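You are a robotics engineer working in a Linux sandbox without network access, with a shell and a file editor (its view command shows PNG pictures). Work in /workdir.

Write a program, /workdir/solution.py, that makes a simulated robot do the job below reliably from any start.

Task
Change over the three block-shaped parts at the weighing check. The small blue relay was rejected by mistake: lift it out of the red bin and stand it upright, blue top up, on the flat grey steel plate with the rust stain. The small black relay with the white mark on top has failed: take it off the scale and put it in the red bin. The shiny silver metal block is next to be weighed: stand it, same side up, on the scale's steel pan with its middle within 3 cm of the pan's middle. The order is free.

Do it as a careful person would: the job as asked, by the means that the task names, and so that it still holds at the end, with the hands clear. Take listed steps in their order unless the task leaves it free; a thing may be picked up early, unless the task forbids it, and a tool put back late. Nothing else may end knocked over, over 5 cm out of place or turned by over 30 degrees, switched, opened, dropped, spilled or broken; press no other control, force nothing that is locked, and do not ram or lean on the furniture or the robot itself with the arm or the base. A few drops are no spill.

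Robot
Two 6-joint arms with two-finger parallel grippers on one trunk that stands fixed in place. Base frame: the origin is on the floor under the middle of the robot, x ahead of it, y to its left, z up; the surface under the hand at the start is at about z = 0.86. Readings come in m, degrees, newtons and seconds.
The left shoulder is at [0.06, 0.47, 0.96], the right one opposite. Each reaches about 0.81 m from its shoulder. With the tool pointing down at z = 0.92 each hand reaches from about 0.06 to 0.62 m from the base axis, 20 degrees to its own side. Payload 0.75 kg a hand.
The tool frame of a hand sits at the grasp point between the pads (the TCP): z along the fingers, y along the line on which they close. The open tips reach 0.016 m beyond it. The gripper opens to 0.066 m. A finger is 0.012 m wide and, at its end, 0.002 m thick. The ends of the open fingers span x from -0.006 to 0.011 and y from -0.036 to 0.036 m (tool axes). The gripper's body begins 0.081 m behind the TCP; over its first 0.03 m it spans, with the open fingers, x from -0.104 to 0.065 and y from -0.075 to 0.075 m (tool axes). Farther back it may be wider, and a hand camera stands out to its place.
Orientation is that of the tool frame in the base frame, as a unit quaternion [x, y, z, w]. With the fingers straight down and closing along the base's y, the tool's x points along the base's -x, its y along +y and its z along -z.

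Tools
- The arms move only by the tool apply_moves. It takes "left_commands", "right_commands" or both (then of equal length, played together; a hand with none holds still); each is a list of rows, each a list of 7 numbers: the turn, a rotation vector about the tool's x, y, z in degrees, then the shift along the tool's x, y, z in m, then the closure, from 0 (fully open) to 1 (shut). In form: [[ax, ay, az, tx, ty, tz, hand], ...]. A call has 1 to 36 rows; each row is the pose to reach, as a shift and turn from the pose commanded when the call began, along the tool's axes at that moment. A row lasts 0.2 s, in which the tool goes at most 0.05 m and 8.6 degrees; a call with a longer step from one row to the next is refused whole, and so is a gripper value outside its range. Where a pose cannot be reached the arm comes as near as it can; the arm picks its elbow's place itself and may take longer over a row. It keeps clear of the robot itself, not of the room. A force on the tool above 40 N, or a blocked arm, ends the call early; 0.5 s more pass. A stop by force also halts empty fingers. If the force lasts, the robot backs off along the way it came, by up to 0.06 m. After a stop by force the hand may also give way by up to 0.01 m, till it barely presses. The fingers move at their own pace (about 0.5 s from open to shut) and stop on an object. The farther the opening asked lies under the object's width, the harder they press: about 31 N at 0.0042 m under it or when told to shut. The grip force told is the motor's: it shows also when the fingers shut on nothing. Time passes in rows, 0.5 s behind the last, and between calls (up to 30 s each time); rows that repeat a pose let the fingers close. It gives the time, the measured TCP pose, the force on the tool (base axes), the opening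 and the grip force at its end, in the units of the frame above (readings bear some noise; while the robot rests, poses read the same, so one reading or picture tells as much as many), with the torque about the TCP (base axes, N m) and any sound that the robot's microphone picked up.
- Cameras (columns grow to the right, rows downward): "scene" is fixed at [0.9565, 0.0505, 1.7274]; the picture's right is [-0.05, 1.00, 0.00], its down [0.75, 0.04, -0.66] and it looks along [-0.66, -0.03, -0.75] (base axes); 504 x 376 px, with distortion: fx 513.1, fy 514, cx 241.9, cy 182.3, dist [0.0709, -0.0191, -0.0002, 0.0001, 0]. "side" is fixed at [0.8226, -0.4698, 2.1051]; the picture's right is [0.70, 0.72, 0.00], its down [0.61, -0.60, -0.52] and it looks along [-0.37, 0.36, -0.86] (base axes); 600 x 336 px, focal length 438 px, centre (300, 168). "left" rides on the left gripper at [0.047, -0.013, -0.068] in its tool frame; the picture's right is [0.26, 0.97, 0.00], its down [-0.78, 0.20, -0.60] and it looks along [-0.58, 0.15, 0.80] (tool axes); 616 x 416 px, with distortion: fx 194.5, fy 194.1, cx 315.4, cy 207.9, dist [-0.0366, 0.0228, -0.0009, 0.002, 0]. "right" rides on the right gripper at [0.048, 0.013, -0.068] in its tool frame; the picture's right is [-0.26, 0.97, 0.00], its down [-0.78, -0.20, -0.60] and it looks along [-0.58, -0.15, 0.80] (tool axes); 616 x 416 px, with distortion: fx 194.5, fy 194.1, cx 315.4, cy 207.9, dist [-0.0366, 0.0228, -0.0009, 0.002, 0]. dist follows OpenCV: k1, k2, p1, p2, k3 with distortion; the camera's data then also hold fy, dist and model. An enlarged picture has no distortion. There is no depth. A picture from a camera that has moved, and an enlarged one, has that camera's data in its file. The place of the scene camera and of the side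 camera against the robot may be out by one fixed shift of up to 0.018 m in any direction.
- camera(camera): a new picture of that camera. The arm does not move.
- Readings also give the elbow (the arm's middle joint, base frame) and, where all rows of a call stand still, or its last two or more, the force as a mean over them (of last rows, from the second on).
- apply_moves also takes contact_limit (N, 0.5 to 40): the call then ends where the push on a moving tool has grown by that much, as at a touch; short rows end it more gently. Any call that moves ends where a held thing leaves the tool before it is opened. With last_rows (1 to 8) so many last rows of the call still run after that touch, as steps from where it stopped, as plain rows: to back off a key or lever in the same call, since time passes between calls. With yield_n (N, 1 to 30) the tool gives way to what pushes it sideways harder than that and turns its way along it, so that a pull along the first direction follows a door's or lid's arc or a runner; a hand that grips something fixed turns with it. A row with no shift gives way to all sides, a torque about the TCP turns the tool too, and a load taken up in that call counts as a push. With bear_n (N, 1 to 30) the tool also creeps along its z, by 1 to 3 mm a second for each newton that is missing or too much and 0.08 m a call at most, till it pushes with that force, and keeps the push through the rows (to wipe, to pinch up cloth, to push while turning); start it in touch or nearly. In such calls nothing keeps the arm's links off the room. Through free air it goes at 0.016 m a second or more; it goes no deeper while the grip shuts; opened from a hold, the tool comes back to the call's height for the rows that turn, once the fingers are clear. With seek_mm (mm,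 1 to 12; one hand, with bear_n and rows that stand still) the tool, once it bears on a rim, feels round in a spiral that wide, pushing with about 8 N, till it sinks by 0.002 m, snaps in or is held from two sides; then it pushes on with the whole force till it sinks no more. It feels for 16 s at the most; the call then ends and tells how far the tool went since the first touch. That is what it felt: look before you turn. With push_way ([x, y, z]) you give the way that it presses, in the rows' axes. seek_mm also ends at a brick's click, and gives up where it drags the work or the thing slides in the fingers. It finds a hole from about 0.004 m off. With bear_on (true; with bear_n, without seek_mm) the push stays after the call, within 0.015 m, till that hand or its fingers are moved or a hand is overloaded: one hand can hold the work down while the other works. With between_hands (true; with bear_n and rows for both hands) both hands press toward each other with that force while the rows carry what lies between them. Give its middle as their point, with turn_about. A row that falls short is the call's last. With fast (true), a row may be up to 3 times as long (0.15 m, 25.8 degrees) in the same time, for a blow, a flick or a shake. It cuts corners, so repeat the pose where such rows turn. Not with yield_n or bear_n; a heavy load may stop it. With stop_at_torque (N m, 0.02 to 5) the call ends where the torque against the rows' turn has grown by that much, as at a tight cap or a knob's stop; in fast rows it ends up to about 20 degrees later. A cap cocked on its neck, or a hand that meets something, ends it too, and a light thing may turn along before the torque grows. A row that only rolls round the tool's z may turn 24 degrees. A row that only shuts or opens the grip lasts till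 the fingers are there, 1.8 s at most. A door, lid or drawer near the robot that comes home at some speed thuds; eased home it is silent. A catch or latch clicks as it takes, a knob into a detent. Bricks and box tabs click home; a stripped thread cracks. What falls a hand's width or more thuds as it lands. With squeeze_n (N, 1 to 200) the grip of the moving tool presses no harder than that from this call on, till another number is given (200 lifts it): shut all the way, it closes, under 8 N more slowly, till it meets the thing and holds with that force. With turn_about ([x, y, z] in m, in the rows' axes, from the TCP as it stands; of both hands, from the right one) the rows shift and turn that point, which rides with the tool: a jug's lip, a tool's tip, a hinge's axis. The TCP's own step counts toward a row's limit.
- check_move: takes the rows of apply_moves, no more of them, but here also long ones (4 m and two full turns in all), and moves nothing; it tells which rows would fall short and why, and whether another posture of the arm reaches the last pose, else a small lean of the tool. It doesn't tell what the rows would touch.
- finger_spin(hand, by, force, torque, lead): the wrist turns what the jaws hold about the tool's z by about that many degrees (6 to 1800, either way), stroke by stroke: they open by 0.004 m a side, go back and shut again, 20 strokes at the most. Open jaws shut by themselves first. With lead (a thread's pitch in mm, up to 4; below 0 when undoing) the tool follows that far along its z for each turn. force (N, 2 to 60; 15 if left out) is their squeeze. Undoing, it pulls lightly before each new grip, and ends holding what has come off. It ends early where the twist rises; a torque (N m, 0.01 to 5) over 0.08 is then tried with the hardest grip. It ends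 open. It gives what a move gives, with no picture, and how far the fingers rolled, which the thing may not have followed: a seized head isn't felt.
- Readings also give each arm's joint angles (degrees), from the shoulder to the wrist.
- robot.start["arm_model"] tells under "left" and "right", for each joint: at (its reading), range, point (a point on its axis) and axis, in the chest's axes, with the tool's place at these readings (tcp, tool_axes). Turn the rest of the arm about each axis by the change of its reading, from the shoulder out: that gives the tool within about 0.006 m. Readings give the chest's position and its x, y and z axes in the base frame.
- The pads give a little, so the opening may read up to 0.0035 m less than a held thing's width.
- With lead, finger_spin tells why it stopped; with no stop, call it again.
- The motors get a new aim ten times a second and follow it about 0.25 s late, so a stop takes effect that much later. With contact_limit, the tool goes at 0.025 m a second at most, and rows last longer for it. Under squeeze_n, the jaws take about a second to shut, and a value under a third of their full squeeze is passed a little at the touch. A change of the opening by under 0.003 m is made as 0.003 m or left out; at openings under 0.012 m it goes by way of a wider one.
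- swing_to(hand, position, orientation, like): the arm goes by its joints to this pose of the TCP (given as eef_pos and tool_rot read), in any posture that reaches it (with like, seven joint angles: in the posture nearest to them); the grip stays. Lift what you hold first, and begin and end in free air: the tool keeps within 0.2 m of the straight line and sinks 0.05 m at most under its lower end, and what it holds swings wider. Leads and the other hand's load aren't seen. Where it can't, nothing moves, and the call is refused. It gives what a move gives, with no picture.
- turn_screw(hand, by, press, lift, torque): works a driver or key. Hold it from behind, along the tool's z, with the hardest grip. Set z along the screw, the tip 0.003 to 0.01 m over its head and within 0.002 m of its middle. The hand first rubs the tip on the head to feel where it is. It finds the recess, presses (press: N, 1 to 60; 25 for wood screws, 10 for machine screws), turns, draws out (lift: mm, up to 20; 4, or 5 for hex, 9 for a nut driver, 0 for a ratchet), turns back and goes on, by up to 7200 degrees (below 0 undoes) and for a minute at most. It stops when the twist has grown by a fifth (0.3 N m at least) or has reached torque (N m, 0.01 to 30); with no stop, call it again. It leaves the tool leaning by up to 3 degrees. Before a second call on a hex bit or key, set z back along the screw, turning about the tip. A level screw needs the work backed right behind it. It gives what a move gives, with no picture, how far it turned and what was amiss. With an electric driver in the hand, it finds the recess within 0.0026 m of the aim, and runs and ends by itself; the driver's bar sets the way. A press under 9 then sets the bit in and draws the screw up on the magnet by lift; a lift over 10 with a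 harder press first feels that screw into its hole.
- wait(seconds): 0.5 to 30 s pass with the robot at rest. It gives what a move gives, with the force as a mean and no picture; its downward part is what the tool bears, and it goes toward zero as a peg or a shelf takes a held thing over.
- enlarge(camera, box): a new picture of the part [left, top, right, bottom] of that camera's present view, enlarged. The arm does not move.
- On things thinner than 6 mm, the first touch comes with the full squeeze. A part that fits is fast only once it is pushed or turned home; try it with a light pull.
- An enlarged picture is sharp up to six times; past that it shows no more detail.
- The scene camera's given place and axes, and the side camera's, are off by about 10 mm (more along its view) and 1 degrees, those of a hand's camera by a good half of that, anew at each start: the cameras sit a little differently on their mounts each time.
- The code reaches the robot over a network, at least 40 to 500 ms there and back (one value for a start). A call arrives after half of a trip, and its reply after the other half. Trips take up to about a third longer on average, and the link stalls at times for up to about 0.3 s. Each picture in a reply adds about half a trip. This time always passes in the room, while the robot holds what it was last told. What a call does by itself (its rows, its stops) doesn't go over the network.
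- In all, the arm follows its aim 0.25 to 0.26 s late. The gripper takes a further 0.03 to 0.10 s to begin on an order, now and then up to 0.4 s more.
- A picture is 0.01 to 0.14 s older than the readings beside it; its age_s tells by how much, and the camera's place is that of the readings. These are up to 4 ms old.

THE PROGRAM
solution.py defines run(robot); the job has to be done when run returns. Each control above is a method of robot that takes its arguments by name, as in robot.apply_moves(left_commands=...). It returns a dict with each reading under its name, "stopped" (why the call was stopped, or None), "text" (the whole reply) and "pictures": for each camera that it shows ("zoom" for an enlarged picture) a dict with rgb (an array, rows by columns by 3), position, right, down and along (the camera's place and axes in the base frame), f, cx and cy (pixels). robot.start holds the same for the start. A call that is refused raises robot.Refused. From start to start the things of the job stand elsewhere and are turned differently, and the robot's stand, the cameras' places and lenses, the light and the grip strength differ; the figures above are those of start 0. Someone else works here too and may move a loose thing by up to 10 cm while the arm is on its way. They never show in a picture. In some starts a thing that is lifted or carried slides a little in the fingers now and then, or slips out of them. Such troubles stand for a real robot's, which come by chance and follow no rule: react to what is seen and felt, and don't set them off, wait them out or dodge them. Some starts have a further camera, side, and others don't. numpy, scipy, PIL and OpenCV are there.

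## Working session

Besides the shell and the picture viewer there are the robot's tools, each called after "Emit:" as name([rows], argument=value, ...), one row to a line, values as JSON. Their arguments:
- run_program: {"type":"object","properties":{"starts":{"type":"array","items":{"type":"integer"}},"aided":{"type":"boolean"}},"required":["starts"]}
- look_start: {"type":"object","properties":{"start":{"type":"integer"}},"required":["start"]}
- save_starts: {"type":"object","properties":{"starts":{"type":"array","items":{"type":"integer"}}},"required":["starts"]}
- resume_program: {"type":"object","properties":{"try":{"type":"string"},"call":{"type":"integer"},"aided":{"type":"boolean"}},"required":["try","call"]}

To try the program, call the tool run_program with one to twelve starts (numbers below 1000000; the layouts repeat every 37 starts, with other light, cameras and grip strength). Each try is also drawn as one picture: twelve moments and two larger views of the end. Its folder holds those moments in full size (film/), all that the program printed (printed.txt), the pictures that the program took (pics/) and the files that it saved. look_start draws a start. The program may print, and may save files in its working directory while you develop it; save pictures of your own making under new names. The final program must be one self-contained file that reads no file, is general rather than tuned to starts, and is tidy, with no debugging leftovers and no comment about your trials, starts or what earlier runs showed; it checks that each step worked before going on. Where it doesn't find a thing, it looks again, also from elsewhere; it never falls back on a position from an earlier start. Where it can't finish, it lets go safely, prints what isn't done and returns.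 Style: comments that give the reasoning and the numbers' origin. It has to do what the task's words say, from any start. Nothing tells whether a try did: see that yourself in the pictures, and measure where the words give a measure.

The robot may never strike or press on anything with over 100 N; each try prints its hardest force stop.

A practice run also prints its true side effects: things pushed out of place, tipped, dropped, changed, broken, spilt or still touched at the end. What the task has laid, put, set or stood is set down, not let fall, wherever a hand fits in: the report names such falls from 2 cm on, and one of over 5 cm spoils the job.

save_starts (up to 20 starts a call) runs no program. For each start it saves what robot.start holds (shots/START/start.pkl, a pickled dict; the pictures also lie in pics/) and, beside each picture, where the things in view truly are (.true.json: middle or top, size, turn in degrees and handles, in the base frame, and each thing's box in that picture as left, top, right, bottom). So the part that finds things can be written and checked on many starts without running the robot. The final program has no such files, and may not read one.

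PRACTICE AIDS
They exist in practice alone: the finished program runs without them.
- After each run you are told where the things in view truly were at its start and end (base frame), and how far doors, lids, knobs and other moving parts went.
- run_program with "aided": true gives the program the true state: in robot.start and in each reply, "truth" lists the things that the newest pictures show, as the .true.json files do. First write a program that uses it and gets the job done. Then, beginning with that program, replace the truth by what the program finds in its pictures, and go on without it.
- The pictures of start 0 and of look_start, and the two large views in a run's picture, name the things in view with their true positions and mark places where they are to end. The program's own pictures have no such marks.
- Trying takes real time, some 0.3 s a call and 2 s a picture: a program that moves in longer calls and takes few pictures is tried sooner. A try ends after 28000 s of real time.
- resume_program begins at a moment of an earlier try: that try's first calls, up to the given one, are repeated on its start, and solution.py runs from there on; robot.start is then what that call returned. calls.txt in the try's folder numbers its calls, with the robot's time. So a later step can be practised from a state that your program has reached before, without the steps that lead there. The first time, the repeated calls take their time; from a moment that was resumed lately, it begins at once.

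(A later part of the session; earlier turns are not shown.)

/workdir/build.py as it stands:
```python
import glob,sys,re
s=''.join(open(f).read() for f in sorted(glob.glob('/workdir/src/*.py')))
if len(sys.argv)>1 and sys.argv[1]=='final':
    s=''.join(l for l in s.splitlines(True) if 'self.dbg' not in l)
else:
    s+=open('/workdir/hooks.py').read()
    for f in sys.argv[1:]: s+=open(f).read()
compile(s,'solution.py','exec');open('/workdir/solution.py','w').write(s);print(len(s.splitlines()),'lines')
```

```bash
cd /workdir && cat src/c_world.py | tail -n +301
```

```text
    def reading_for(self, side, tool):
        """What the arm reads when its tool truly has this pose."""
        reading = tool
        for _ in range(3):
            reading = reading @ np.linalg.inv(self.true_tool(side, reading)) @ tool
        return reading

    def camera_pose(self, view, state=None):
        state = self.state if state is None else state
        pose, error = view.told, state[self.slots[view.camera]]
        if view.camera in SIDES:
            mount = self.mounts[view.camera]
            pose = self.true_tool(view.camera, pose @ np.linalg.inv(mount), state) @ mount
        return pose @ frame(error[:3], error[3:])

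    def place(self, thing):
        return self.state[self.slots[thing]]

    def pose(self, thing):
        return standing(self.place(thing), thing.base)

    def within(self, thing, points, margin):
        """Which points lie over the thing, at least the margin inside its border."""
        return (np.abs(into(self.pose(thing), points)[..., :2]) < thing.shape.size[:2] / 2 - margin).all(-1)

    def ground(self, points):
        """The height of the surface under each point."""
        height = np.full(points.shape[:-1], BENCH)
        for thing in self.fixtures:
            for middle, half in thing.shape.decks * thing.known:
                over = (np.abs(into(self.pose(thing), points) - middle)[..., :2] < half[:2]).all(-1)
                height = np.where(over, np.maximum(height, BENCH + middle[2] + half[2]), height)
        return height

    def clearance(self, points, without=None, grace=0.0):
        """How near each set of points (sets by points by 3) comes to the bench and the things.

        Points with a grace are meant to come close to what the part stands on, and count as that
        much higher over bench, plate and scale.
        """
        raised = points + np.multiply.outer(grace, UP)
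        nearest = raised[..., 2].min(axis=-1) - BENCH
        for thing in self.things:
            if thing.known and thing is not without:
                local = into(self.pose(thing), raised if thing in (self.plate, self.scale) else points)
                x, y, z = np.moveaxis(local, -1, 0).astype(np.float32)
                for middle, half in thing.shape.solids:
                    gap = sum(np.maximum(np.abs(along - m) - h, 0) ** 2
                              for along, m, h in zip((x, y, z), middle.tolist(), half.tolist()))
                    nearest = np.minimum(nearest, np.sqrt(gap.min(axis=-1)))
        return nearest

    # The filter.

    def put(self, thing, shape, base, place):
        """Starts a thing afresh at a place, unrelated to all that was known of it."""
        slot = self.slots[thing]
        thing.shape, thing.base, thing.known = shape, base, True
        self.state[slot] = place
        self.covariance[slot, :] = self.covariance[:, slot] = 0
        self.covariance[slot, slot] = (self.LOOSE * 10) ** 2

    def arm_moved(self, side, distance):
        """The offsets change with posture and load: about 0.3 degrees over 0.2 m."""
        slot = self.slots[side, "joints"]
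        self.covariance[slot, slot] += (np.array([0.15, 0.2, 0.2, 0.3, 0.3, 0.3]) * DEG) ** 2 * distance / 0.2

    def _slope(self, relative, state, keys):
        """A pose that depends on the state, and its derivative."""
        pose, slope = relative(state), np.zeros((6, len(state)))
        for index in np.concatenate([self.slots[key] for key in keys]):
            slope[:, index] = offset(pose, relative(state + 1e-6 * (np.arange(len(state)) == index))) / 1e-6
        return pose, slope

    def _camera_keys(self, view):
        return [view.camera] + [(view.camera, "joints")] * (view.camera in SIDES)

    def _update(self, relative, keys, fit):
        """Takes in a fitted pose, relinearising since the first errors are several degrees."""
        state = self.state
        for _ in range(3):
            pose, slope = self._slope(relative, state, keys)
            shared = self.covariance @ slope.T
            gain = shared @ np.linalg.solve(np.eye(6) + fit.information @ slope @ shared, fit.information)
            state = self.state + gain @ (slope @ (state - self.state) - offset(fit.pose, pose))
        self.state = state
        self.covariance = self.covariance - gain @ shared.T
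        self.covariance = (self.covariance + self.covariance.T) / 2

    # Looking.

    def hand_view(self, side, picture, faces):
        """A hand camera's view with these faces, given in the tool's frame, masked out."""
        view = View(side, picture)
        view.mask_out(carry(self._tool_in_camera(side, self.state), faces))
        return view

    def fixed_view(self, name, picture, bodies):
        """A fixed camera's view with these sets of points masked out, each to its own radius."""
        view = View(name, picture)
        for points, radius in bodies:
            view.mask_round(into(self.camera_pose(view), points), radius)
        return view

    def _tool_in_camera(self, side, state):
        error = state[self.slots[side]]
        return np.linalg.inv(self.mounts[side] @ frame(error[:3], error[3:]))

    def find_mount(self, side, picture, opening):
        """Fits the fingertips; tells whether they were seen well enough to count."""
        def relative(state):
            return self._tool_in_camera(side, state)

        pose, slope = self._slope(relative, self.state, [side])
        fit = Fit(View(side, picture), Fingertips(opening), pose, slope @ self.covariance @ slope.T, [])
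        if fit.match > 0.6:
            self._update(relative, [side], fit)
        return fit.match > 0.6

    def _cover(self, camera, thing):
        """Faces of the bin and the scale that may hide the thing, in the camera's frame."""
        return [into(camera, carry(self.pose(other), face)) for other in (self.bin, self.scale)
                if other.known and other is not thing for face in other.shape.faces]

    def _sight(self, view, thing, shape, base, place, doubt, by_colour=True):
        """Fits a shape near a place.  Without a doubt, the place is the filter's and as sure."""
        def relative(state):
            return np.linalg.inv(self.camera_pose(view, state)) @ standing(state[slot], base)

        slot, state = self.slots[thing], self.state.copy()
        state[slot] = place
        keys = self._camera_keys(view) + [thing] * (doubt is None)
        pose, slope = self._slope(relative, state, keys)
        spread = slope @ self.covariance @ slope.T + np.diag([0.001] * 3 + [0.2 * DEG] * 3) ** 2
        if doubt is not None:
            # The search has absorbed the camera's error along the bench; tilt and height remain.
            level = np.array([0, 0, 1, 1, 1, 0])
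            spread = spread * np.outer(level, level) + np.diag(np.insert(doubt, 2, [0, 0, 0])) ** 2
        camera = self.camera_pose(view)
        cover = self._cover(camera, thing)
        return Sighting(view, camera, shape, base, Fit(view, shape, pose, spread, cover), cover, by_colour)

    def check(self, view, thing):
        """The thing as it shows at its known place."""
        doubt = None if thing in (self.bin, self.scale) else self.LOOSE
        sightings = [self._sight(view, thing, shape, thing.base, self.place(thing), doubt, thing in self.parts)
                     for shape in thing.maybe or [thing.shape]]
        return max(sightings, key=lambda sighting: sighting.score)

    def _vacant(self, thing, points):
        """Which points are clear of the parts other than this thing."""
        others = [part for part in self.parts if part.known and part is not thing]
        return ~np.any([self.within(other, points, 0) for other in others], axis=0)

    def search(self, view, thing, middle, radius, fallen):
        """Sightings within the radius; a fallen part may lie on any side and on anything."""
        def allowed(points):
            if thing in self.fixtures:
                return on_bench(points)
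            return on_bench(points) & (np.abs(self.ground(points) - base) < 1e-4) & self._vacant(thing, points)

        camera, turn, sightings = self.camera_pose(view), self.place(thing)[2], []
        cover = self._cover(camera, thing)
        for shape, base in itertools.product(thing.shapes, LEVELS) if fallen else [(thing.shape, thing.base)]:
            doubt = np.array([4 * shape.cell, 4 * shape.cell, 8 * DEG])
            for place in top_face_candidates(view, camera, shape, base, middle, radius, cover, allowed):
                # Of the turns that look the same, the one nearest to the last known is taken.
                place[2] = turn + wrap(place[2] - turn, shape.period)
                sightings.append(self._sight(view, thing, shape, base, place, doubt))
        # A fit may also slide over onto another part.
        return [each for each in sightings
                if each.good and (thing in self.fixtures or self._vacant(thing, each.place * (1, 1, 0)))]

    def locate(self, thing, views, middle, radius, fallen=False, needed=0.0):
        """Finds the thing anew, at the place that the views together speak for most."""
        found = [sighting for view in views for sighting in self.search(view, thing, middle, radius, fallen)]
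        found = sorted(found, key=lambda sighting: -sighting.evidence)[:8]
        trials = [[first] + [self._sight(view, thing, first.shape, first.base, first.place, self.LOOSE)
                             for view in views if view is not first.view] for first in found]
        best = max(trials, key=lambda trial: sum(s.evidence for s in trial), default=[])
        self.dbg=[(round(sum(s.evidence for s in t),2),t[0].place[:2].round(2)) for t in trials]
        if sum(s.evidence for s in best) <= needed:
            return False
        for sighting in best:
            if sighting.good:
                self.accept(thing, sighting, afresh=sighting is best[0])
        return True

    def doubt_block(self, shape, pose, has_fallen):
        """Lists the ways in which the block may lie, found again after it had this shape and pose.

        Its three sides are too alike to tell apart by eye, so the fingers will have to gauge them.
        That leaves open which end is the top.  But a block that falls rolls rather than skids, a
        quarter turn in about its own length.
        """
        block, now = self.block, self.pose(self.block)
        rolling = np.cross(UP, (now - pose)[:3, 3]) * has_fallen * (np.pi / 2) / BLOCK_SIZE[1]
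        way = now[:3, :3].T @ (frame(turn=rolling) @ pose)[:3, :3] @ shape.heads
        block.maybe = [Block(size, way) for size in itertools.permutations(BLOCK_SIZE)]
        block.shape = next(each for each in block.maybe if (each.size == block.shape.size).all())

    def refresh(self, thing, view, wary=False):
        """Looks for a known thing at its place and, if wary, round it; returns the best sighting."""
        sighting, before = self.check(view, thing), self.place(thing).copy()
        if wary and sighting.score < 0.65:
            needed = max(sighting.score, thing.shape.enough) + 0.1
            rivals = [rival for rival in self.search(view, thing, before, STRAY, False) if rival.score > needed]
            sighting = max(rivals + [sighting], key=lambda each: each.score)
        if sighting.good:
            change = sighting.place - before
            moved = np.hypot(*change[:2]) > 0.008 or abs(wrap(change[2], thing.shape.period)) > 8 * DEG
            self.accept(thing, sighting, afresh=moved and thing in self.parts or sighting.shape is not thing.shape)
        return sighting

    def reconsider(self, fixture, views):
        """Follows a large thing that has been moved.

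        One view is easily fooled by other straight edges, so the views together must speak against
        the old place, and for the new one by as much as a single perfect view does.
        """
        if sum(self.check(view, fixture).evidence for view in views) < 0:
            self.locate(fixture, views, self.place(fixture), STRAY, needed=0.45)

    def has_toppled(self, part, sighting):
        """Whether the part, lying some other way, explains the picture clearly better."""
        rivals = self.search(sighting.view, part, self.place(part), 0.03, fallen=True)
        return any(abs(rival.shape.size[2] - part.shape.size[2]) > 0.005 and rival.score > sighting.score + 0.08
                   for rival in rivals)

    def accept(self, thing, sighting, afresh):
        def relative(state):
            return np.linalg.inv(self.camera_pose(view, state)) @ standing(state[self.slots[thing]], thing.base)

        view = sighting.view
        if afresh:
            self.put(thing, sighting.shape, sighting.base, sighting.place)
        self._update(relative, self._camera_keys(view) + [thing], sighting.fit)


def standing(place, base):
    return frame((place[0], place[1], base), place[2] * UP)


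def place_of(pose):
    return np.array([pose[0, 3], pose[1, 3], np.arctan2(pose[1, 0], pose[0, 0])])


def on_bench(points):
    """The part of the bench that the arms serve: in front of the robot and between its shoulders."""
    return (points[..., 0] > 0.18) & (points[..., 0] < 0.68) & (np.abs(points[..., 1]) < 0.58)


def tool_reading(reply, side):
    tool = frame(reply[side + "_eef_pos"])
    tool[:3, :3] = Rotation.from_quat(reply[side + "_tool_rot"]).as_matrix()
    return tool
```

```bash
cd /workdir && cat src/d_plan.py
```

```text
# ---------------------------------------------------------------------------------- planning

# Shoulder to wrist.  The arm is straight at 0.606; nearer to that, the elbow's friction alone
# reads as the 40 N that stop a move.
REACH = 0.58
TRAVEL = BENCH + 0.18     # at this height the fingertips pass 37 mm over the bin's rim
HEADROOM = 0.022          # for a carried part: it may slide down by 15 mm, and the arm strays by 5
TIGHTEST = 0.004          # no pose is used that comes nearer to anything
FINGERS_DOWN = np.diag([-1.0, 1.0, -1.0])


def tool_poses(attitudes):
    """Tool poses from rows of x, y, z, the lean as a level rotation vector, and the turn."""
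    attitudes = np.atleast_2d(attitudes)
    lean = Rotation.from_rotvec(np.c_[attitudes[:, 3:5], np.zeros(len(attitudes))])
    tools = np.tile(np.eye(4), (len(attitudes), 1, 1))
    tools[:, :3, :3] = (lean * Rotation.from_rotvec(attitudes[:, 5:] * UP)).as_matrix() @ FINGERS_DOWN
    tools[:, :3, 3] = attitudes[:, :3]
    return tools


def attitude(link, tool):
    """The reverse of tool_poses, with the turn counted so that the wrist never rolls over its stop."""
    lean = unit(np.cross(-UP, tool[:3, 2])) * np.arccos(np.clip(-tool[2, 2], -1, 1))
    ahead = -(frame(turn=-lean) @ tool)[:3, 0]
    out = link.wrist(tool) - link.shoulder
    bearing = np.arctan2(out[1], out[0])
    return np.r_[tool[:3, 3], lean[:2], bearing + wrap(np.arctan2(ahead[1], ahead[0]) - bearing)]


def within_reach(link, tool):
    """The pose, leaned about its TCP toward the shoulder as far as the reach demands."""
    axis = unit(np.cross(tool[:3, 3] - link.shoulder, UP))
    for angle in np.arange(0, 50) * DEG:
        leaned = frame(tool[:3, 3], axis * angle) @ frame(-tool[:3, 3]) @ tool
        if link.stretch(leaned) <= REACH:
            break
    return leaned


def step_count(a, b, step):
    """How many steps, of that length or 6 degrees at most, lead from one attitude to another."""
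    return int(max(np.linalg.norm(b[:3] - a[:3]) / step, np.linalg.norm(b[3:] - a[3:]) / (6 * DEG))) + 1


def line(link, start, end, step):
    """Poses on the way from one pose to another, without the first."""
    a, b = attitude(link, start), attitude(link, end)
    return [within_reach(link, tool) for tool in tool_poses(np.linspace(a, b, step_count(a, b, step) + 1)[1:])]


def lifted(tool, height):
    return frame(height * UP) @ tool


def opening_for(width):
    """14 mm a side, twice what the arm strays on its way down, or all that the gripper has."""
    return min(width + 0.028, FULL_OPENING)


def hand_points(opening):
    """Points on the hand's edges, so close that no wall of the bin fits between, and their grace."""
    fingers = [edge for rings in finger_rings(opening) for a, b in zip(rings, rings[1:]) for edge in zip(a, b)]
    body = []
    for half, profile in HAND:
        ends = [np.array([(x, y, z) for x, z in profile]) for y in (-half, half)]
        body += list(zip(*ends)) + [edge for end in ends for edge in zip(end, end[1:])]
    points = np.vstack([along_edges(fingers, 0.02)[0], along_edges(body, 0.009)[0]])
    points = np.unique(points.round(4), axis=0)
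    return points, np.where(points[:, 2] > -0.03, 0.016, 0.0)


def grip_width(shape, grip):
    return np.abs(grip[:3, 1]).round() @ shape.size


def grips(shape):
    """Tool poses in a part's frame with the pads flat on two sides, their costs, and which are centred."""
    poses, costs, centred = [], [], []
    tilts = np.array([-50, -40, -30, -20, -10, -5, 0, 5, 10, 20, 30, 40, 50]) * DEG
    for quarter, tilt in itertools.product(range(4), tilts):
        axes = frame(turn=quarter * np.pi / 2 * UP)[:3, :3] @ FINGERS_DOWN @ frame(turn=(0, tilt, 0))[:3, :3]
        # Just over the middle, so that the part hangs steady, with the tips 7 mm off the ground.
        height = max(shape.size[2] / 2 + 0.004, TIP * np.cos(tilt) + 0.005 * abs(np.sin(tilt)) + 0.007)
        # Where room is short, the pads may sit higher or a sixth of the side off its middle.
        aside = shape.size[quarter % 2] / 6
        for along, up in itertools.product((0, -aside, aside), (0, 0.006) if shape.size[2] > 0.04 else (0,)):
            pose = np.eye(4)
            pose[:3, :3] = axes
            pose[:3, 3] = (height + up) * UP - PAD_X * axes[:, 0] + along * np.cross(axes[:, 1], UP)
            poses.append(pose)
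            centred.append(along == up == 0)
            # The block's long way leaves the open fingers only 6 mm a side.
            costs.append(1.0 * (along != 0) + 0.8 * (up != 0) + 4.0 * (grip_width(shape, pose) > 0.05))
    return np.array(poses), np.array(costs), np.array(centred)


def gauging_costs(part, tried):
    """What each grip costs as a means to learn how the part lies: much if its width tells nothing new."""
    if not part.maybe:
        return np.zeros(len(tried))
    telling = [len({grip_width(shape, grip) for shape in part.maybe}) > 1 for grip in tried]
    return np.where(telling, 0, 50) + np.abs(tried[:, 2, 0])


def skewed(shape, grip):
    """Poses leaned sideways or rolled from a grip, and their costs; closing pads square the part up."""
    poses, costs = [], []
    for lean, roll in itertools.product(np.array([-20, -10, 0, 10, 20]) * DEG, np.array([-20, 0, 20]) * DEG):
        # Leaning lowers one fingertip, which the whole hand must make up for.
        dip = opening_for(grip_width(shape, grip)) / 2 * abs(np.sin(lean))
        poses.append(lifted(grip @ frame(turn=(lean, 0, roll)), dip))
        costs.append(np.hypot(lean, roll) / (4 * DEG))
    return np.array(poses), np.array(costs)


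class Destination:
    """Where to set a part down: its frame's pose there, and how it will then stand."""

    def __init__(self, pose, shape, stand, rest):
        self.pose, self.shape, self.stand, self.rest = pose, shape, stand, rest


class Planner:
    """Chooses arm, grip and destination.  Costs are bare numbers: 1 is a slight awkwardness."""

    STOPOVER = 3.0        # what it costs to set a part down on the way and take it up again
    CRAMPED = 10.0        # from this cost on, a square grip has only some 6 mm of room
    DEAD_END = 100.0      # a stopover with no known way on is still better than nothing

    def __init__(self, world):
        self.world = world

    def cost(self, side, part, tools, opening):
        """How awkward each tool pose is for this arm; inf if out of reach or too tight."""
        link, shape = self.world.links[side], tools.shape[:-2]
        tools = tools.reshape(-1, 4, 4)
        stretch, (twist, bend, roll) = link.stretch(tools), link.angles(tools).T[3:]
        lean = np.arccos(np.clip(-tools[:, 2, 2], -1, 1))
        # The wrist's stops are at 126 degrees of bend and 175 of roll.  It must also stay bent
        # downward: where it is straight, two of its axes fall together and swing wildly.
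        possible = ((stretch < REACH - 0.002) & (lean < 53 * DEG) & (np.abs(roll) < 155 * DEG)
                    & (bend < 118 * DEG) & (bend * np.cos(twist) > 12 * DEG))
        points, grace = hand_points(opening)
        gap = np.zeros(len(tools))
        for batch in np.array_split(np.flatnonzero(possible), possible.sum() // 500 + 1):
            gap[batch] = self.world.clearance(carry(tools[batch], points), part, grace)
        cost = (1.5 * soft(stretch, 0.535, REACH) ** 2 + soft(np.abs(roll), 80 * DEG, 155 * DEG) ** 2
                + (lean / (35 * DEG)) ** 2 + 12 * soft(gap, 0.025, TIGHTEST) ** 3)
        # What has stopped the arm once may do so again, so a different attitude is tried there.
        for snag in self.world.snags[side]:
            near = soft(np.linalg.norm(tools[:, :3, 3] - snag[:3, 3], axis=1), 0.08, 0.04)
            cost += 4 * near * soft(np.abs(tools - snag).max(axis=(1, 2)), 0.4, 0)
        return np.where(gap > TIGHTEST, cost, np.inf).reshape(shape)

    def grip_costs(self, side, part, shape, poses, tried):
        """The cost of each of these grips on the part at each of these poses."""
        widths = np.array([grip_width(shape, grip) for grip in tried])
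        costs = np.empty((len(poses), len(tried)))
        for width in np.unique(widths):
            tools = poses[:, None] @ tried[None, widths == width]
            costs[:, widths == width] = self.cost(side, part, tools, opening_for(width))
        return costs

    def _free(self, part, spot, base):
        """Whether a part has level ground there and 25 mm of room, however it is turned."""
        radius = np.linalg.norm(part.shape.size[:2]) / 2
        circle = np.array([(np.cos(a), np.sin(a), 0) for a in np.arange(0, 2 * np.pi, np.pi / 8)])
        spot = np.array([spot[0], spot[1], base])
        level = np.abs(self.world.ground(spot + (radius + 0.008) * circle) - base).max() < 1e-4
        return level and self.world.clearance(spot + radius * circle + 0.002 * UP, part, 0.025) > 0.02

    def _crowding(self, part, spot):
        """The cost of standing near another part, where the hand would be cramped later."""
        return sum(4 * soft(np.linalg.norm(self.world.place(other)[:2] - spot), 0.12, 0.06)
                   for other in self.world.parts if other.known and other is not part)

    def _destinations(self, part, shape, spots, stand_up, step):
        """The part on each free spot (x, y, base, cost) in every turn, as it lies or stood up."""
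        after = shape.righted() if stand_up else shape
        tipping = frame(after.size[2] / 2 * UP, shape.righting * stand_up) @ frame(-shape.size[2] / 2 * UP)
        stands = [(standing((x, y, turn), base), cost + self._crowding(part, (x, y))) for x, y, base, cost in spots
                  if self._free(part, (x, y), base) for turn in np.arange(0, 2 * np.pi, step)]
        return [Destination(stand @ tipping, after, stand, cost) for stand, cost in stands]

    def goals(self, part, shape):
        """Where the task wants the part; the middle of its place is best."""
        world = self.world
        if part.maybe:
            return []
        if part is world.blue:
            holder, base = world.plate, PLATE_TOP
            spots = [(x, 0, abs(x) / 0.04) for x in (-0.04, -0.02, 0, 0.02, 0.04)]
        elif part is world.black:
            holder, base = world.bin, BIN_FLOOR
            spots = [(x, y, abs(x + 0.03) / 0.1 + abs(y) / 0.04)
                     for x in (-0.07, -0.05, -0.03, 0, 0.03) for y in (-0.02, -0.01, 0, 0.01)]
        else:
            holder, base = world.scale, PAN_TOP
            spots = [(0, 0, 0), (-0.007, -0.007, 1.5)]
        spots = [(*carry(world.pose(holder), np.array([[x, y, 0]]))[0, :2], base, cost) for x, y, cost in spots]
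        # The black relay may go into the bin as it lies.
        return self._destinations(part, shape, spots, not shape.upright and part is not world.black, 15 * DEG)

    def stopovers(self, part, shape):
        """Free spots in the reach of both arms, each with the cost of the way on from there."""
        world = self.world
        # The bench surely reaches as far toward the robot as the scale that stands on it.
        front = carry(world.pose(world.scale), np.array([[-PAN_SIZE[0] / 2 - PANEL_SIZE[0], 0, 0]]))[0, 0]
        spots = []
        for x, y in itertools.product(front + np.arange(0.04, 0.15, 0.025), np.arange(-0.12, 0.19, 0.03)):
            base = float(world.ground(np.array([x, y, 0])))
            if abs(base - BENCH) < 1e-4 or abs(base - PAN_TOP) < 1e-4:
                spots.append((x, y, base, self.STOPOVER + 0.5 * (base > BENCH) + soft(x - front, 0.09, 0.04)))
        # Once it is on the pan, the heavy block had better stay there than be lifted down and up again.
        if part is world.block and part.base == PAN_TOP:
            spots = [(x, y, base, cost + self.STOPOVER * (base == BENCH)) for x, y, base, cost in spots]
            spots += [(*world.place(world.scale)[:2] + shift, PAN_TOP, self.STOPOVER)
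                      for shift in itertools.product((-0.09, -0.05, 0), (-0.06, 0, 0.06))]
        goals, stood = self.goals(part, shape), []
        if not (shape.upright or part.maybe or part is world.black):
            stood = self._destinations(part, shape, spots, True, 30 * DEG)
            self._add_onward(part, stood, self.goals(part, shape.righted()))
        stops = self._destinations(part, shape, spots, False, 30 * DEG)
        self._add_onward(part, stops, goals + [stop for stop in stood if stop.rest < self.DEAD_END])
        return stops + stood

    def _best_of(self, side, part, shape, destinations, tried):
        """For each grip, the least cost of getting the part to one of the destinations, and which."""
        if not destinations or not len(tried):
            return np.full(len(tried), np.inf), np.zeros(len(tried), int)
        costs = self.grip_costs(side, part, shape, np.array([d.pose for d in destinations]), tried)
        costs += np.array([d.rest for d in destinations])[:, None]
        return costs.min(axis=0), costs.argmin(axis=0)

    def _add_onward(self, part, stops, destinations):
        """Adds to each stop the cost of gauging the part there, or else of taking it to a destination."""
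        if not stops:
            return
        shape, stands = stops[0].shape, np.array([stop.stand for stop in stops])
        best, (tried, own, centred) = np.full(len(stops), self.DEAD_END), grips(shape)
        tried, own = tried[centred], own[centred]
        for side in SIDES:
            rest = own + (gauging_costs(part, tried) if part.maybe
                          else self._best_of(side, part, shape, destinations, tried)[0])
            useful = np.argsort(rest)[:min(np.isfinite(rest).sum(), 16)]
            if len(useful):
                costs = self.grip_costs(side, part, shape, stands, tried[useful]) + rest[useful]
                best = np.minimum(best, costs.min(axis=1))
        for stop, cost in zip(stops, best):
            stop.rest += cost

    def _approaches(self, side, part):
        """For each grip on the part, the cost of getting there and the pose to take, in its frame."""
        shape, (tried, own, _), pose = part.shape, grips(part.shape), self.world.pose(part)[None]
        costs = own + gauging_costs(part, tried) + self.grip_costs(side, part, shape, pose, tried)[0]
        # The block is too heavy for the pads to square it up.
        if costs.min() < self.CRAMPED or part is self.world.block:
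            return costs, tried
        poses, extra = (np.array(each) for each in zip(*(skewed(shape, grip) for grip in tried)))
        costs = self.grip_costs(side, part, shape, pose, poses.reshape(-1, 4, 4)).reshape(extra.shape) + extra
        return own + costs.min(axis=1), poses[np.arange(len(tried)), costs.argmin(axis=1)]

    def pick(self, part):
        """The best way to take the part up, as cost, arm, grip and approach; inf if there is none."""
        shape, (tried, _, centred) = part.shape, grips(part.shape)
        options = {side: self._approaches(side, part) for side in SIDES}
        cheapest = min(costs.min() for costs, _ in options.values())
        best, choice = np.inf, (None, None, None)
        for destinations in (self.goals, self.stopovers):
            if best < cheapest + self.STOPOVER + 2:
                break
            destinations = destinations(part, shape)
            for side, (costs, approaches) in options.items():
                # The 30 cheapest grips, and the centred ones that a stopover was chosen for.
                useful = np.flatnonzero(np.isfinite(costs) & (centred | (costs <= np.sort(costs)[29])))
                total = costs[useful] + self._best_of(side, part, shape, destinations, tried[useful])[0]
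                if len(useful) and total.min() < best:
                    index = useful[total.argmin()]
                    best, choice = total.min(), (side, tried[index], approaches[index])
        return (best, *choice)

    def release(self, side, part, grip, tool):
        """The best destination for a part that the tool holds with this grip, or None."""
        link, best, choice = self.world.links[side], np.inf, None
        for destinations in (self.goals, self.stopovers):
            if best < self.STOPOVER + 2:
                break
            destinations = destinations(part, part.shape)
            for destination in destinations:
                # Turning the wrist makes the way longer.
                destination.rest += abs(link.angles(destination.pose @ grip)[5] - link.angles(tool)[5]) / np.pi
            (cost,), (index,) = self._best_of(side, part, part.shape, destinations, grip[None])
            if cost < best:
                best, choice = cost, destinations[index]
        return choice

    def low_way(self, side, part, grip, start, end):
        """A way for the held part that hugs the ground, so that a slip does the least harm.

        It begins straight over the start and ends straight over the end, and keeps HEADROOM from
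        everything.
        """
        link, hand = self.world.links[side], hand_points(grip_width(part.shape, grip))[0]
        points = np.vstack([hand, into(grip, along_edges(part.shape.edges, 0.009)[0])])
        a, b = attitude(link, start), attitude(link, end)
        stations = np.linspace(a, b, step_count(a, b, 0.015) + 1)

        def pose(station, height):
            return within_reach(link, tool_poses(np.r_[station[:2], height, station[3:]])[0])

        heights = []
        for station in stations:
            height = TRAVEL + 0.06
            while self.world.clearance(carry(pose(station, height - 0.005), points), part) > HEADROOM:
                height -= 0.005
            heights.append(height)
        # Each station is passed at its neighbours' height at least, and short dips are bridged.
        heights = maximum_filter1d(minimum_filter1d(maximum_filter1d(heights, 5), 5), 3)
        heights[[0, -1]] = np.maximum(heights[[0, -1]], (a[2], b[2]))
        poses = [pose(station, height) for station, height in zip(stations, heights)]
        return poses[:1] + [tool for pair in zip(poses, poses[1:]) for tool in line(link, *pair, 0.022)]
```

```bash
cd /workdir && cat src/e_arm.py src/f_job.py
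```

```text
# ------------------------------------------------------------------------------------ moving

class Mishap(Exception):
    """A step did not work out.  The job goes on from whatever the state then is."""


class Arm:
    """One arm, steered by where its tool truly is.

    Each joint lags behind its command: by one amount while it turns forward, and by less while
    it turns back.  In between, friction holds it.  Both amounts are learnt from move to move, and
    every command is aimed beyond its target by the one that applies.
    """

    PLAY = np.array([0.3, 1.8, 1.0, 0.25, 0.55, 0.3]) * DEG      # between the two, as measured
    # More lag than this means that something is in the way, and pushing harder would be wrong.
    LEAST_LAG = np.array([-1.2, -4.5, -3.0, -1.5, -1.5, -1.5]) * DEG
    MOST_LAG = np.array([1.2, 1.5, 2.0, 1.5, 2.0, 1.5]) * DEG

    def __init__(self, robot, world, side):
        self.robot, self.world, self.side, self.link = robot, world, side, world.links[side]
        self.command = self.reading = tool_reading(robot.start, side)
        self.forward_lag = np.array([0.15, 0.2, 0.2, 0.2, 0.3, 0.15]) * DEG
        self.opening = robot.start[side + "_width"]
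        self.closure = float(np.clip(1 - self.opening / FULL_OPENING, 0, 1))
        self.part = self.grip = None        # what it holds, and the tool's pose in that part's frame
        self.last_move, self.upward_force = np.zeros(3), 0.0
        self.mount_known = False

    @property
    def tool(self):
        return self.world.true_tool(self.side, self.reading)

    @property
    def lag(self):
        return wrap(self.link.angles(self.command) - self.link.angles(self.reading))

    def _play(self, aims, **options):
        """Runs through these commanded poses; tells why it was stopped, if it was."""
        steps = [offset(self.command, aim) for aim in aims]
        rows = [[*(step[3:] / DEG).tolist(), *step[:3].tolist(), self.closure] for step in steps]
        try:
            reply = self.robot.apply_moves(**{self.side + "_commands": rows}, **options)
        except self.robot.Refused as refusal:
            raise Mishap(f"a move of the {self.side} arm was refused: {refusal}") from refusal
        lag, before, self.reading = self.lag, self.reading, tool_reading(reply, self.side)
        self.opening, stopped = reply[self.side + "_width"], reply["stopped"]
        self.upward_force = reply[self.side + "_wrist_force"][2]
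        # A call that ends early, or feels its way, leaves the command where the arm has got to.
        if stopped or options:
            self.command = self.reading
        elif "out of reach" in reply["text"]:
            self.command, stopped = self.link.shifted(self.reading, lag), "out of reach"
        else:
            self.command = aims[-1]
        way, self.last_move = offset(before, self.reading), (self.reading - before)[:3, 3]
        self.world.arm_moved(self.side, np.linalg.norm(way[:3]) + 0.15 * np.linalg.norm(way[3:]))
        return stopped

    def _steer(self, tools):
        """One call through these true poses; tells why it was stopped, if it was."""
        start = self.link.angles(self.reading)
        angles, lag, heading, aims = start, self.lag, np.zeros(6), [self.command]
        for tool in tools:
            reading = self.world.reading_for(self.side, tool)
            # A turn of under 0.15 degrees is worth no change of direction.
            turn = wrap(self.link.angles(reading) - angles)
            turn *= np.abs(turn) > 0.15 * DEG
            angles, heading = angles + turn, np.where(turn != 0, np.sign(turn), heading)
            lag = np.select([turn > 0, turn < 0], [self.forward_lag, self.forward_lag - self.PLAY], lag)
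            aim = self.link.shifted(reading, np.clip(lag, self.LEAST_LAG, self.MOST_LAG))
            # No step may be longer than a row allows: 0.05 m and 8.6 degrees.
            last, step = aims[-1], offset(aims[-1], aim)
            count = int(max(np.linalg.norm(step[:3]) / 0.045, np.linalg.norm(step[3:]) / (8 * DEG))) + 1
            aims += [last @ frame(step[:3] * k / count, step[3:] * k / count) for k in range(1, count + 1)]
        stopped = self._play(aims[1:])
        if not stopped:
            # A joint that has kept turning shows one of its two lags; any other lies between them.
            moving = heading * wrap(self.link.angles(self.reading) - start) > 0.3 * DEG
            between = np.clip(self.forward_lag, self.lag, self.lag + self.PLAY)
            self.forward_lag = np.where(moving, self.lag + self.PLAY * (heading < 0), between)
        return stopped

    def has_lost_part(self):
        return self.part is not None and self.opening < grip_width(self.part.shape, self.grip) - 0.008

    def load_pose(self):
        """Where the held part is, or was when it slipped out: the arm runs on by some 25 mm."""
        overrun = unit(self.last_move) * min(np.linalg.norm(self.last_move), 0.025) * self.has_lost_part()
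        return frame(-overrun) @ self.tool @ np.linalg.inv(self.grip)

    def _has_landed(self, tool):
        """Whether the load has slid down in the fingers and bears on something short of the pose."""
        # In free air the joints' friction reads as 10 N upward at most.
        return self.part is not None and self.upward_force > 13 and tool[2, 3] < self.tool[2, 3]

    def _check_load(self):
        if self.has_lost_part():
            raise Mishap(f"the {self.part.name} has slipped out")

    def _snag(self, what):
        self.world.snags[self.side].append(self.tool)
        raise Mishap(f"the {self.side} arm {what}")

    def follow(self, tools, stride):
        """Goes through the poses, taking the lag anew after every stride of them."""
        for first in range(0, len(tools), stride):
            stopped = self._steer(tools[first:first + stride])
            self._check_load()
            # A part that is slipping out may stop one more call as it leaves the fingertips.
            if stopped and (self.part or "left the tool" not in stopped):
                self._snag(f"was stopped: {stopped}")

    def settle(self, tool, tolerance):
        """Corrects until the TCP, and the hand 0.08 m behind it, are that near the pose.

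        Up and down it allows more: the shoulder has the most play.
        """
        tool = within_reach(self.link, tool)
        for _ in range(6):
            shift, turn = (tool - self.tool)[:3, 3] * (1, 1, 0.7), offset(self.tool, tool)[3:]
            error = max(np.linalg.norm(shift), 0.08 * np.linalg.norm(turn))
            if error < tolerance or self._has_landed(tool):
                return
            self.follow([tool], 1)
        # Friction accounts for 10 mm at most.
        if error > tolerance + 0.01:
            self._snag("does not get to its aim")

    def go(self, tool, tolerance, step, stride):
        if not self._has_landed(tool):
            self.follow(line(self.link, self.tool, tool, step), stride)
            self.settle(tool, tolerance)

    def creep(self, tool, tolerance):
        """A careful move among things: 0.05 m a second, corrected every 30 mm."""
        self.go(tool, tolerance, 0.01, 3)

    def rise(self, height):
        """Straight up to a height; nothing on the bench overhangs, so that is always free."""
        if self.tool[2, 3] < height - 0.005:
            self.follow(line(self.link, self.tool, lifted(self.tool, height - self.tool[2, 3]), 0.015), 3)

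    def travel(self, tool):
        """Over the top of everything to above the pose."""
        self.rise(TRAVEL)
        above = lifted(tool, max(TRAVEL - tool[2, 3], 0))
        self.go(above, 0.008, 0.035, 10)

    def set_fingers(self, opening):
        self.closure = float(1 - opening / FULL_OPENING)
        self._play([self.command] * 2)

    def touch_down(self, tool):
        """Lowers the held part until it bears on something; the pose is where that should happen.

        A part that has slid in the fingers touches early, so the last 15 mm are felt.  The force
        reading is mostly friction, and the robot's own light push does the feeling.  In 15 rows it
        creeps farther than friction can hold back: no headway then means contact.
        """
        self.creep(lifted(tool, 0.015), 0.003)
        self.dbg=[]
        for _ in range(5):
            before, down = self.tool[2, 3], -self.reading[2, :3]
            stopped = self._play([self.command] * 15, bear_n=4, push_way=down.tolist())
            self.dbg.append((0,before-self.tool[2,3]))
            if stopped or before - self.tool[2, 3] < 0.001:
                break
        self._check_load()
        # The fingers reach 35 mm down a part, so it cannot have slid farther than that.
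        if self.tool[2, 3] - tool[2, 3] > 0.035:
            self._snag(f"has met something under the {self.part.name}")

    def body(self):
        """What the arm hides from a fixed camera, as points with a radius; the links are 0.08 m thick."""
        shoulder, _, elbow, wrist, _, _ = self.link.joints(self.tool)[1]
        return [(along_edges([(shoulder, elbow), (elbow, wrist)], 0.02)[0], 0.045),
                (carry(self.tool, hand_points(self.opening)[0]), 0.015)]

    def look(self):
        """A view from the hand's camera, with fingers and load masked out."""
        if not self.mount_known and not self.part:
            # This part of the picture holds both open fingertips.
            zoom = self.robot.enlarge(camera=self.side, box=[200, 100, 430, 255])["pictures"]["zoom"]
            self.mount_known = self.world.find_mount(self.side, zoom, self.opening)
        picture = self.robot.camera(camera=self.side)["pictures"][self.side]
        load = [into(self.grip, self.part.shape.faces)] if self.part else []
        return self.world.hand_view(self.side, picture, np.vstack([finger_faces(self.opening)] + load))


# ----------------------------------------------------------------------------------- the job

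class Job:
    """Works toward the goal one step at a time, each chosen from what is known by then."""

    STEPS = 70            # an undisturbed job takes about a dozen
    HOVER = 0.065         # over the grip pose: the fingertips then clear the part by 25 mm
    # Where the hands look from, one round after another: x, y left, y right and turn.
    LOOKOUTS = ((0.31, 0.20, -0.15, 0), (0.42, 0.12, -0.24, 0), (0.27, 0.34, -0.02, 0),
                (0.40, 0.32, -0.08, -50 * DEG), (0.30, 0.06, -0.32, 50 * DEG))

    def __init__(self, robot):
        self.robot, self.world = robot, World(robot.start)
        self.planner = Planner(self.world)
        self.arms = {side: Arm(robot, self.world, side) for side in SIDES}
        self.placed = set()       # parts that were set down by hand and seen standing afterwards
        self.lost = set()         # parts that went astray and have not been in the hand since
        self.glimpsed = set()     # stray relays that were found again, but only from afar
        self.fallen = set()       # lost parts that have slipped out of the hand or toppled
        self.redone = set()       # parts that failed the last look and were set down anew
        self.dead_ends = 0
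        self.searches = {thing: 0 for thing in self.world.things}     # that have led to no grip yet

    # Looking.

    def fixed_views(self):
        bodies = [body for arm in self.arms.values() for body in arm.body()]
        return [self.world.fixed_view(name, self.robot.camera(camera=name)["pictures"][name], bodies)
                for name in self.world.fixed_cameras]

    def look(self, arm):
        """Takes a picture by hand, and lets the large things in it correct the arm's pose."""
        view = arm.look()
        for thing in self.world.fixtures:
            if thing.known:
                sighting = self.world.refresh(thing, view)
                if sighting.weight > 0.5 and not sighting.good:
                    self.world.reconsider(thing, [view] + self.fixed_views())
        return view

    def overview(self, round_):
        """Views from all cameras, with the hands 0.27 m over the bench and out of the way."""
        world = self.world
        x, y_left, y_right, turn = self.LOOKOUTS[round_]
        for arm in self.arms.values():
            arm.rise(TRAVEL)
        # The hand that has to make room goes first.
        moves = zip(self.arms.values(), (y_left, y_right))
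        for arm, y in sorted(moves, key=lambda move: (move[0].tool[1, 3] - move[1]) * move[0].link.shoulder[1]):
            arm.travel(tool_poses([x, y, BENCH + 0.27, 0, 0, turn])[0])
        fixed = self.fixed_views()
        # Bin and scale come first: they show each camera where it is.
        for view in fixed:
            for thing in (world.bin, world.scale):
                if thing.known:
                    world.refresh(thing, view)
                else:
                    world.locate(thing, [view], *WHOLE_BENCH)
        return [self.look(arm) for arm in self.arms.values()] + fixed

    def find(self, things):
        """Seeks these things; each further search is wider and from elsewhere."""
        views = self.overview(max(self.searches[thing] for thing in things))
        for thing in things:
            if not thing.known:
                self.seek(thing, views)
            self.searches[thing] += thing in self.lost or not thing.known

    def seek(self, thing, views):
        """Seeks a thing in these views; a part that is not where it belongs may lie in any way."""
        world, shape, pose = self.world, thing.shape, self.world.pose(thing)
        near = thing in self.lost and self.searches[thing] < 2
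        astray = thing in world.parts and (thing in self.lost or self.searches[thing] > 1)
        if not world.locate(thing, views, *((pose[:2, 3], 0.2) if near else WHOLE_BENCH), astray) or not astray:
            return
        if thing is world.block:
            world.doubt_block(shape, pose, thing in self.fallen)
            if thing in self.fallen:
                print("The silver block has fallen. Its top and underside look alike, so which is "
                      "which is judged by how far it rolled, and may be wrong.")
        else:
            self.glimpsed.add(thing)
        self.fallen.discard(thing)

    def lose(self, part):
        part.known = False
        self.placed.discard(part)
        self.lost.add(part)

    def confirm(self):
        """Looks at the finished work once more with all cameras; tells whether it still holds."""
        # Where a distant look fails twice and the close one after setting down did not, that one counts.
        finished = [part for part in self.world.parts if self.done(part) and part not in self.redone]
        views = self.overview(0)
        for part in finished:
            sightings = [self.world.check(view, part) for view in views]
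            self.dbg=[round(s.evidence,2) for s in sightings]
            if sum(sighting.evidence for sighting in sightings) < 0:
                self.redone.add(part)
                self.lose(part)
        return all(self.done(part) for part in finished)

    # Handling.

    def park(self, arm):
        """Takes the hand up and out to its own side, clear of the other arm's work."""
        x, y, _ = arm.link.shoulder
        rest = tool_poses([x + 0.24, 0.9 * y, BENCH + 0.29, 0, 0, 0])[0]
        if np.linalg.norm(arm.tool[:3, 3] - rest[:3, 3]) > 0.05:
            arm.travel(rest)

    def take(self, part, side, grip, approach):
        """Grips the part, after a look from just above it and another with the fingers round it."""
        arm, world = self.arms[side], self.world
        shape, planned, width = part.shape, world.pose(part), grip_width(part.shape, grip)
        for other in self.arms.values():
            if other is not arm:
                self.park(other)
        arm.travel(planned @ approach)
        arm.set_fingers(opening_for(width))
        # The second look is from the side, maybe against a dark ground, and need only half agree.
        for height, tolerance, agreement in ((self.HOVER, 0.004, 1.0), (0.0, 0.0025, 0.5)):
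            arm.creep(lifted(planned @ approach, height), tolerance)
            view = self.look(arm)
            # How a stray relay lies is told better from here than it was from afar.
            if part in self.glimpsed:
                self.glimpsed.discard(part)
                world.locate(part, [view], world.place(part), 0.02, fallen=True)
            if world.refresh(part, view, wary=height > 0).score <= agreement * shape.enough:
                self.lose(part)
                raise Mishap(f"the {part.name} is not where it was")
            planned = self.track(part, shape, planned)
            arm.settle(lifted(planned @ approach, height), tolerance)
        self.placed.discard(part)
        error = offset(planned @ grip, arm.tool)
        arm.set_fingers(0.0)
        if not self.gauge(part, grip, arm.opening):
            self.lose(part)
            arm.set_fingers(opening_for(width))
            raise Mishap(f"the fingers missed the {part.name}")
        # Closing pads centre the part and square it up; the rest of the error stays.
        arm.part, arm.grip = part, grip @ frame((error[0], 0, error[2]), (0, error[4], 0))
        part.known, self.searches[part] = False, 0
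        self.lost.discard(part)

    def gauge(self, part, grip, opening):
        """Whether the shut fingers hold the part.  Their opening also narrows down how it lies."""
        if not part.maybe:
            # The pads give by up to 3.5 mm.
            return abs(opening + 0.001 - grip_width(part.shape, grip)) < 0.005
        # The block's sides differ by 4 mm or more.
        fitting = [shape for shape in part.maybe if abs(opening - grip_width(shape, grip)) < 0.0022]
        if fitting:
            part.shape = min(fitting, key=lambda shape: np.abs(shape.size - part.shape.size).sum())
            part.maybe = fitting if len(fitting) > 1 else []
        return bool(fitting)

    def track(self, part, shape, planned):
        """The part's new pose, turned as near as can be to the planned one, if that is close."""
        change = self.world.place(part) - place_of(planned)
        change[2] = wrap(change[2], shape.period)
        # A grip on the block suits all its attitudes; one on a relay does not.
        toppled = part.shape is not shape and not part.maybe
        if toppled or np.hypot(*change[:2]) > 0.015 or abs(change[2]) > 15 * DEG:
            raise Mishap(f"the {part.name} is not as planned for")
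        return standing(place_of(planned) + change, part.base)

    def deliver(self, arm):
        """Carries the held part to its goal or a stopover, sets it down and sees that it stands."""
        part, world = arm.part, self.world
        destination = self.planner.release(arm.side, part, arm.grip, arm.tool)
        if destination is None:
            self.put_back(arm)
            raise Mishap(f"there is no place for the {part.name}")
        hover = lifted(destination.pose @ arm.grip, HEADROOM)
        way = self.planner.low_way(arm.side, part, arm.grip, arm.tool, hover)
        arm.creep(way[0], 0.004)
        arm.follow(way, 8)
        # From over the bin's rim the camera can tell where the hand is; from inside it cannot.
        for pose in ([way[-1]] if way[-1][2, 3] > hover[2, 3] + 0.04 else []) + [hover]:
            arm.creep(pose, 0.004)
            before = np.array([world.place(thing) for thing in world.fixtures])
            self.look(arm)
            if np.abs([world.place(thing) for thing in world.fixtures] - before)[:, :2].max() > 0.008:
                raise Mishap(f"the place for the {part.name} is not as planned for")
            arm.settle(pose, 0.004)
        arm.touch_down(destination.pose @ arm.grip)
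        released, seat = arm.reading, np.linalg.inv(destination.pose @ arm.grip) @ destination.stand
        self.let_go(arm)
        view = self.look(arm)
        world.put(part, destination.shape, destination.stand[2, 3],
                  place_of(world.true_tool(arm.side, released) @ seat))
        self.inspect(arm, view, part)

    def inspect(self, arm, view, part):
        """Sees that the part just set down stands where and how it should."""
        world, expected = self.world, self.world.place(part).copy()
        sighting = world.refresh(part, view, wary=True)
        # A part that slides in the fingers may also swing round in them, and then topples.
        if not part.maybe and world.has_toppled(part, sighting):
            self.fallen.add(part)
            self.lose(part)
            raise Mishap(f"the {part.name} has toppled")
        # Seen at a slant, the block mirrors what the pan does, and a third of its edges may vanish.
        seen = sighting.score > part.shape.enough * (0.67 if part is world.block else 1)
        if not seen or np.hypot(*(world.place(part) - expected)[:2]) > (0.02 if part.maybe else 0.012):
            self.lose(part)
            raise Mishap(f"the {part.name} is not standing where it was set down")
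        self.lost.discard(part)
        self.placed.add(part)

    def let_go(self, arm):
        """Opens and goes up clear of the part, which counts as astray until it is seen again."""
        part, width = arm.part, grip_width(arm.part.shape, arm.grip)
        self.world.put(part, part.shape, BENCH, place_of(arm.load_pose()))
        self.lose(part)
        arm.part = None
        # Fingers that have shut on nothing rise first, as the part may lie right beside them.
        if arm.opening > width / 2:
            arm.set_fingers(opening_for(width))
        arm.rise(arm.tool[2, 3] + self.HOVER)

    def put_back(self, arm):
        """Sets the held part down on whatever is beneath it."""
        corners = carry(arm.load_pose(), arm.part.shape.faces.reshape(-1, 3))
        try:
            arm.touch_down(lifted(arm.tool, -np.min(corners[:, 2] - self.world.ground(corners))))
        except Mishap as mishap:
            print(mishap)
        self.let_go(arm)

    # The course of the job.

    def holder(self, part):
        world = self.world
        return {world.blue: world.plate, world.black: world.bin, world.block: world.scale}[part]

    def done(self, part):
        world, holder = self.world, self.holder(part)
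        if part not in self.placed or part.maybe or not holder.known:
            return False
        middle = world.pose(part)[:3, 3]
        if part is world.black:
            return part.base == BIN_FLOOR and world.within(holder, middle, 0.01)
        if part is world.blue:
            return part.shape.upright and part.base == PLATE_TOP and world.within(holder, middle, 0.018)
        # 30 mm are allowed; 10 of them are kept for errors of measuring.
        off_middle = np.linalg.norm(middle[:2] - world.place(holder)[:2])
        return part.shape.upright and part.base == PAN_TOP and off_middle < 0.02

    def step(self):
        """Does the next thing that is due; tells whether there is nothing more to do."""
        world = self.world
        for arm in self.arms.values():
            if arm.has_lost_part():
                self.fallen.add(arm.part)
                self.let_go(arm)
                arm.set_fingers(FULL_OPENING)
            if arm.part:
                self.deliver(arm)
                return False
        missing = [t for t in world.things if not t.known and self.searches[t] < len(self.LOOKOUTS)]
        if missing:
            self.find(missing)
            return False
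        # Without bin and scale, neither the arms' errors nor the obstacles are known.
        due = [part for part in world.parts if world.bin.known and world.scale.known
               and part.known and self.holder(part).known and not self.done(part)]
        # The easiest part goes first.  The block waits for an empty pan unless it is in the way.
        plans = {part: self.planner.pick(part) for part in due}
        self.dbg=[round(float(p[0]),1) for p in plans.values()]
        part = min(due, key=lambda part: plans[part][0] + 4 * (part is world.block), default=None)
        # Moving a part to a dead end may make room for another, but it is tried twice at most.
        if due and plans[part][0] < (np.inf if self.dead_ends < 2 else Planner.DEAD_END):
            self.dead_ends += plans[part][0] >= Planner.DEAD_END
            self.take(part, *plans[part][1:])
            return False
        # A stray part that no hand can get at may have been mistaken for something else.
        doubtful = [part for part in due if part in self.lost and self.searches[part] < len(self.LOOKOUTS)]
        for part in doubtful:
            self.lose(part)
        return not doubtful and self.confirm()

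    def leave(self):
        """Leaves the hands empty and high, whatever has happened, and tells what is not done."""
        for arm in self.arms.values():
            try:
                if arm.part:
                    self.put_back(arm)
                arm.rise(TRAVEL)
            except Mishap as mishap:
                print(mishap)
        for part in self.world.parts:
            if not self.done(part):
                print(f"Not done: the {part.name} is not in its place.")

    def work(self):
        try:
            for _ in range(self.STEPS):
                try:
                    if self.step():
                        break
                except Mishap as mishap:
                    print(f"{mishap}; trying again")
        finally:
            self.leave()


def run(robot):
    Job(robot).work()
```

```bash
cd /workdir && python3 build.py && ls runs | tail -5
```

```text
1852 lines
029_start224
029_start234
029_start235
030_start235
030_start236
```

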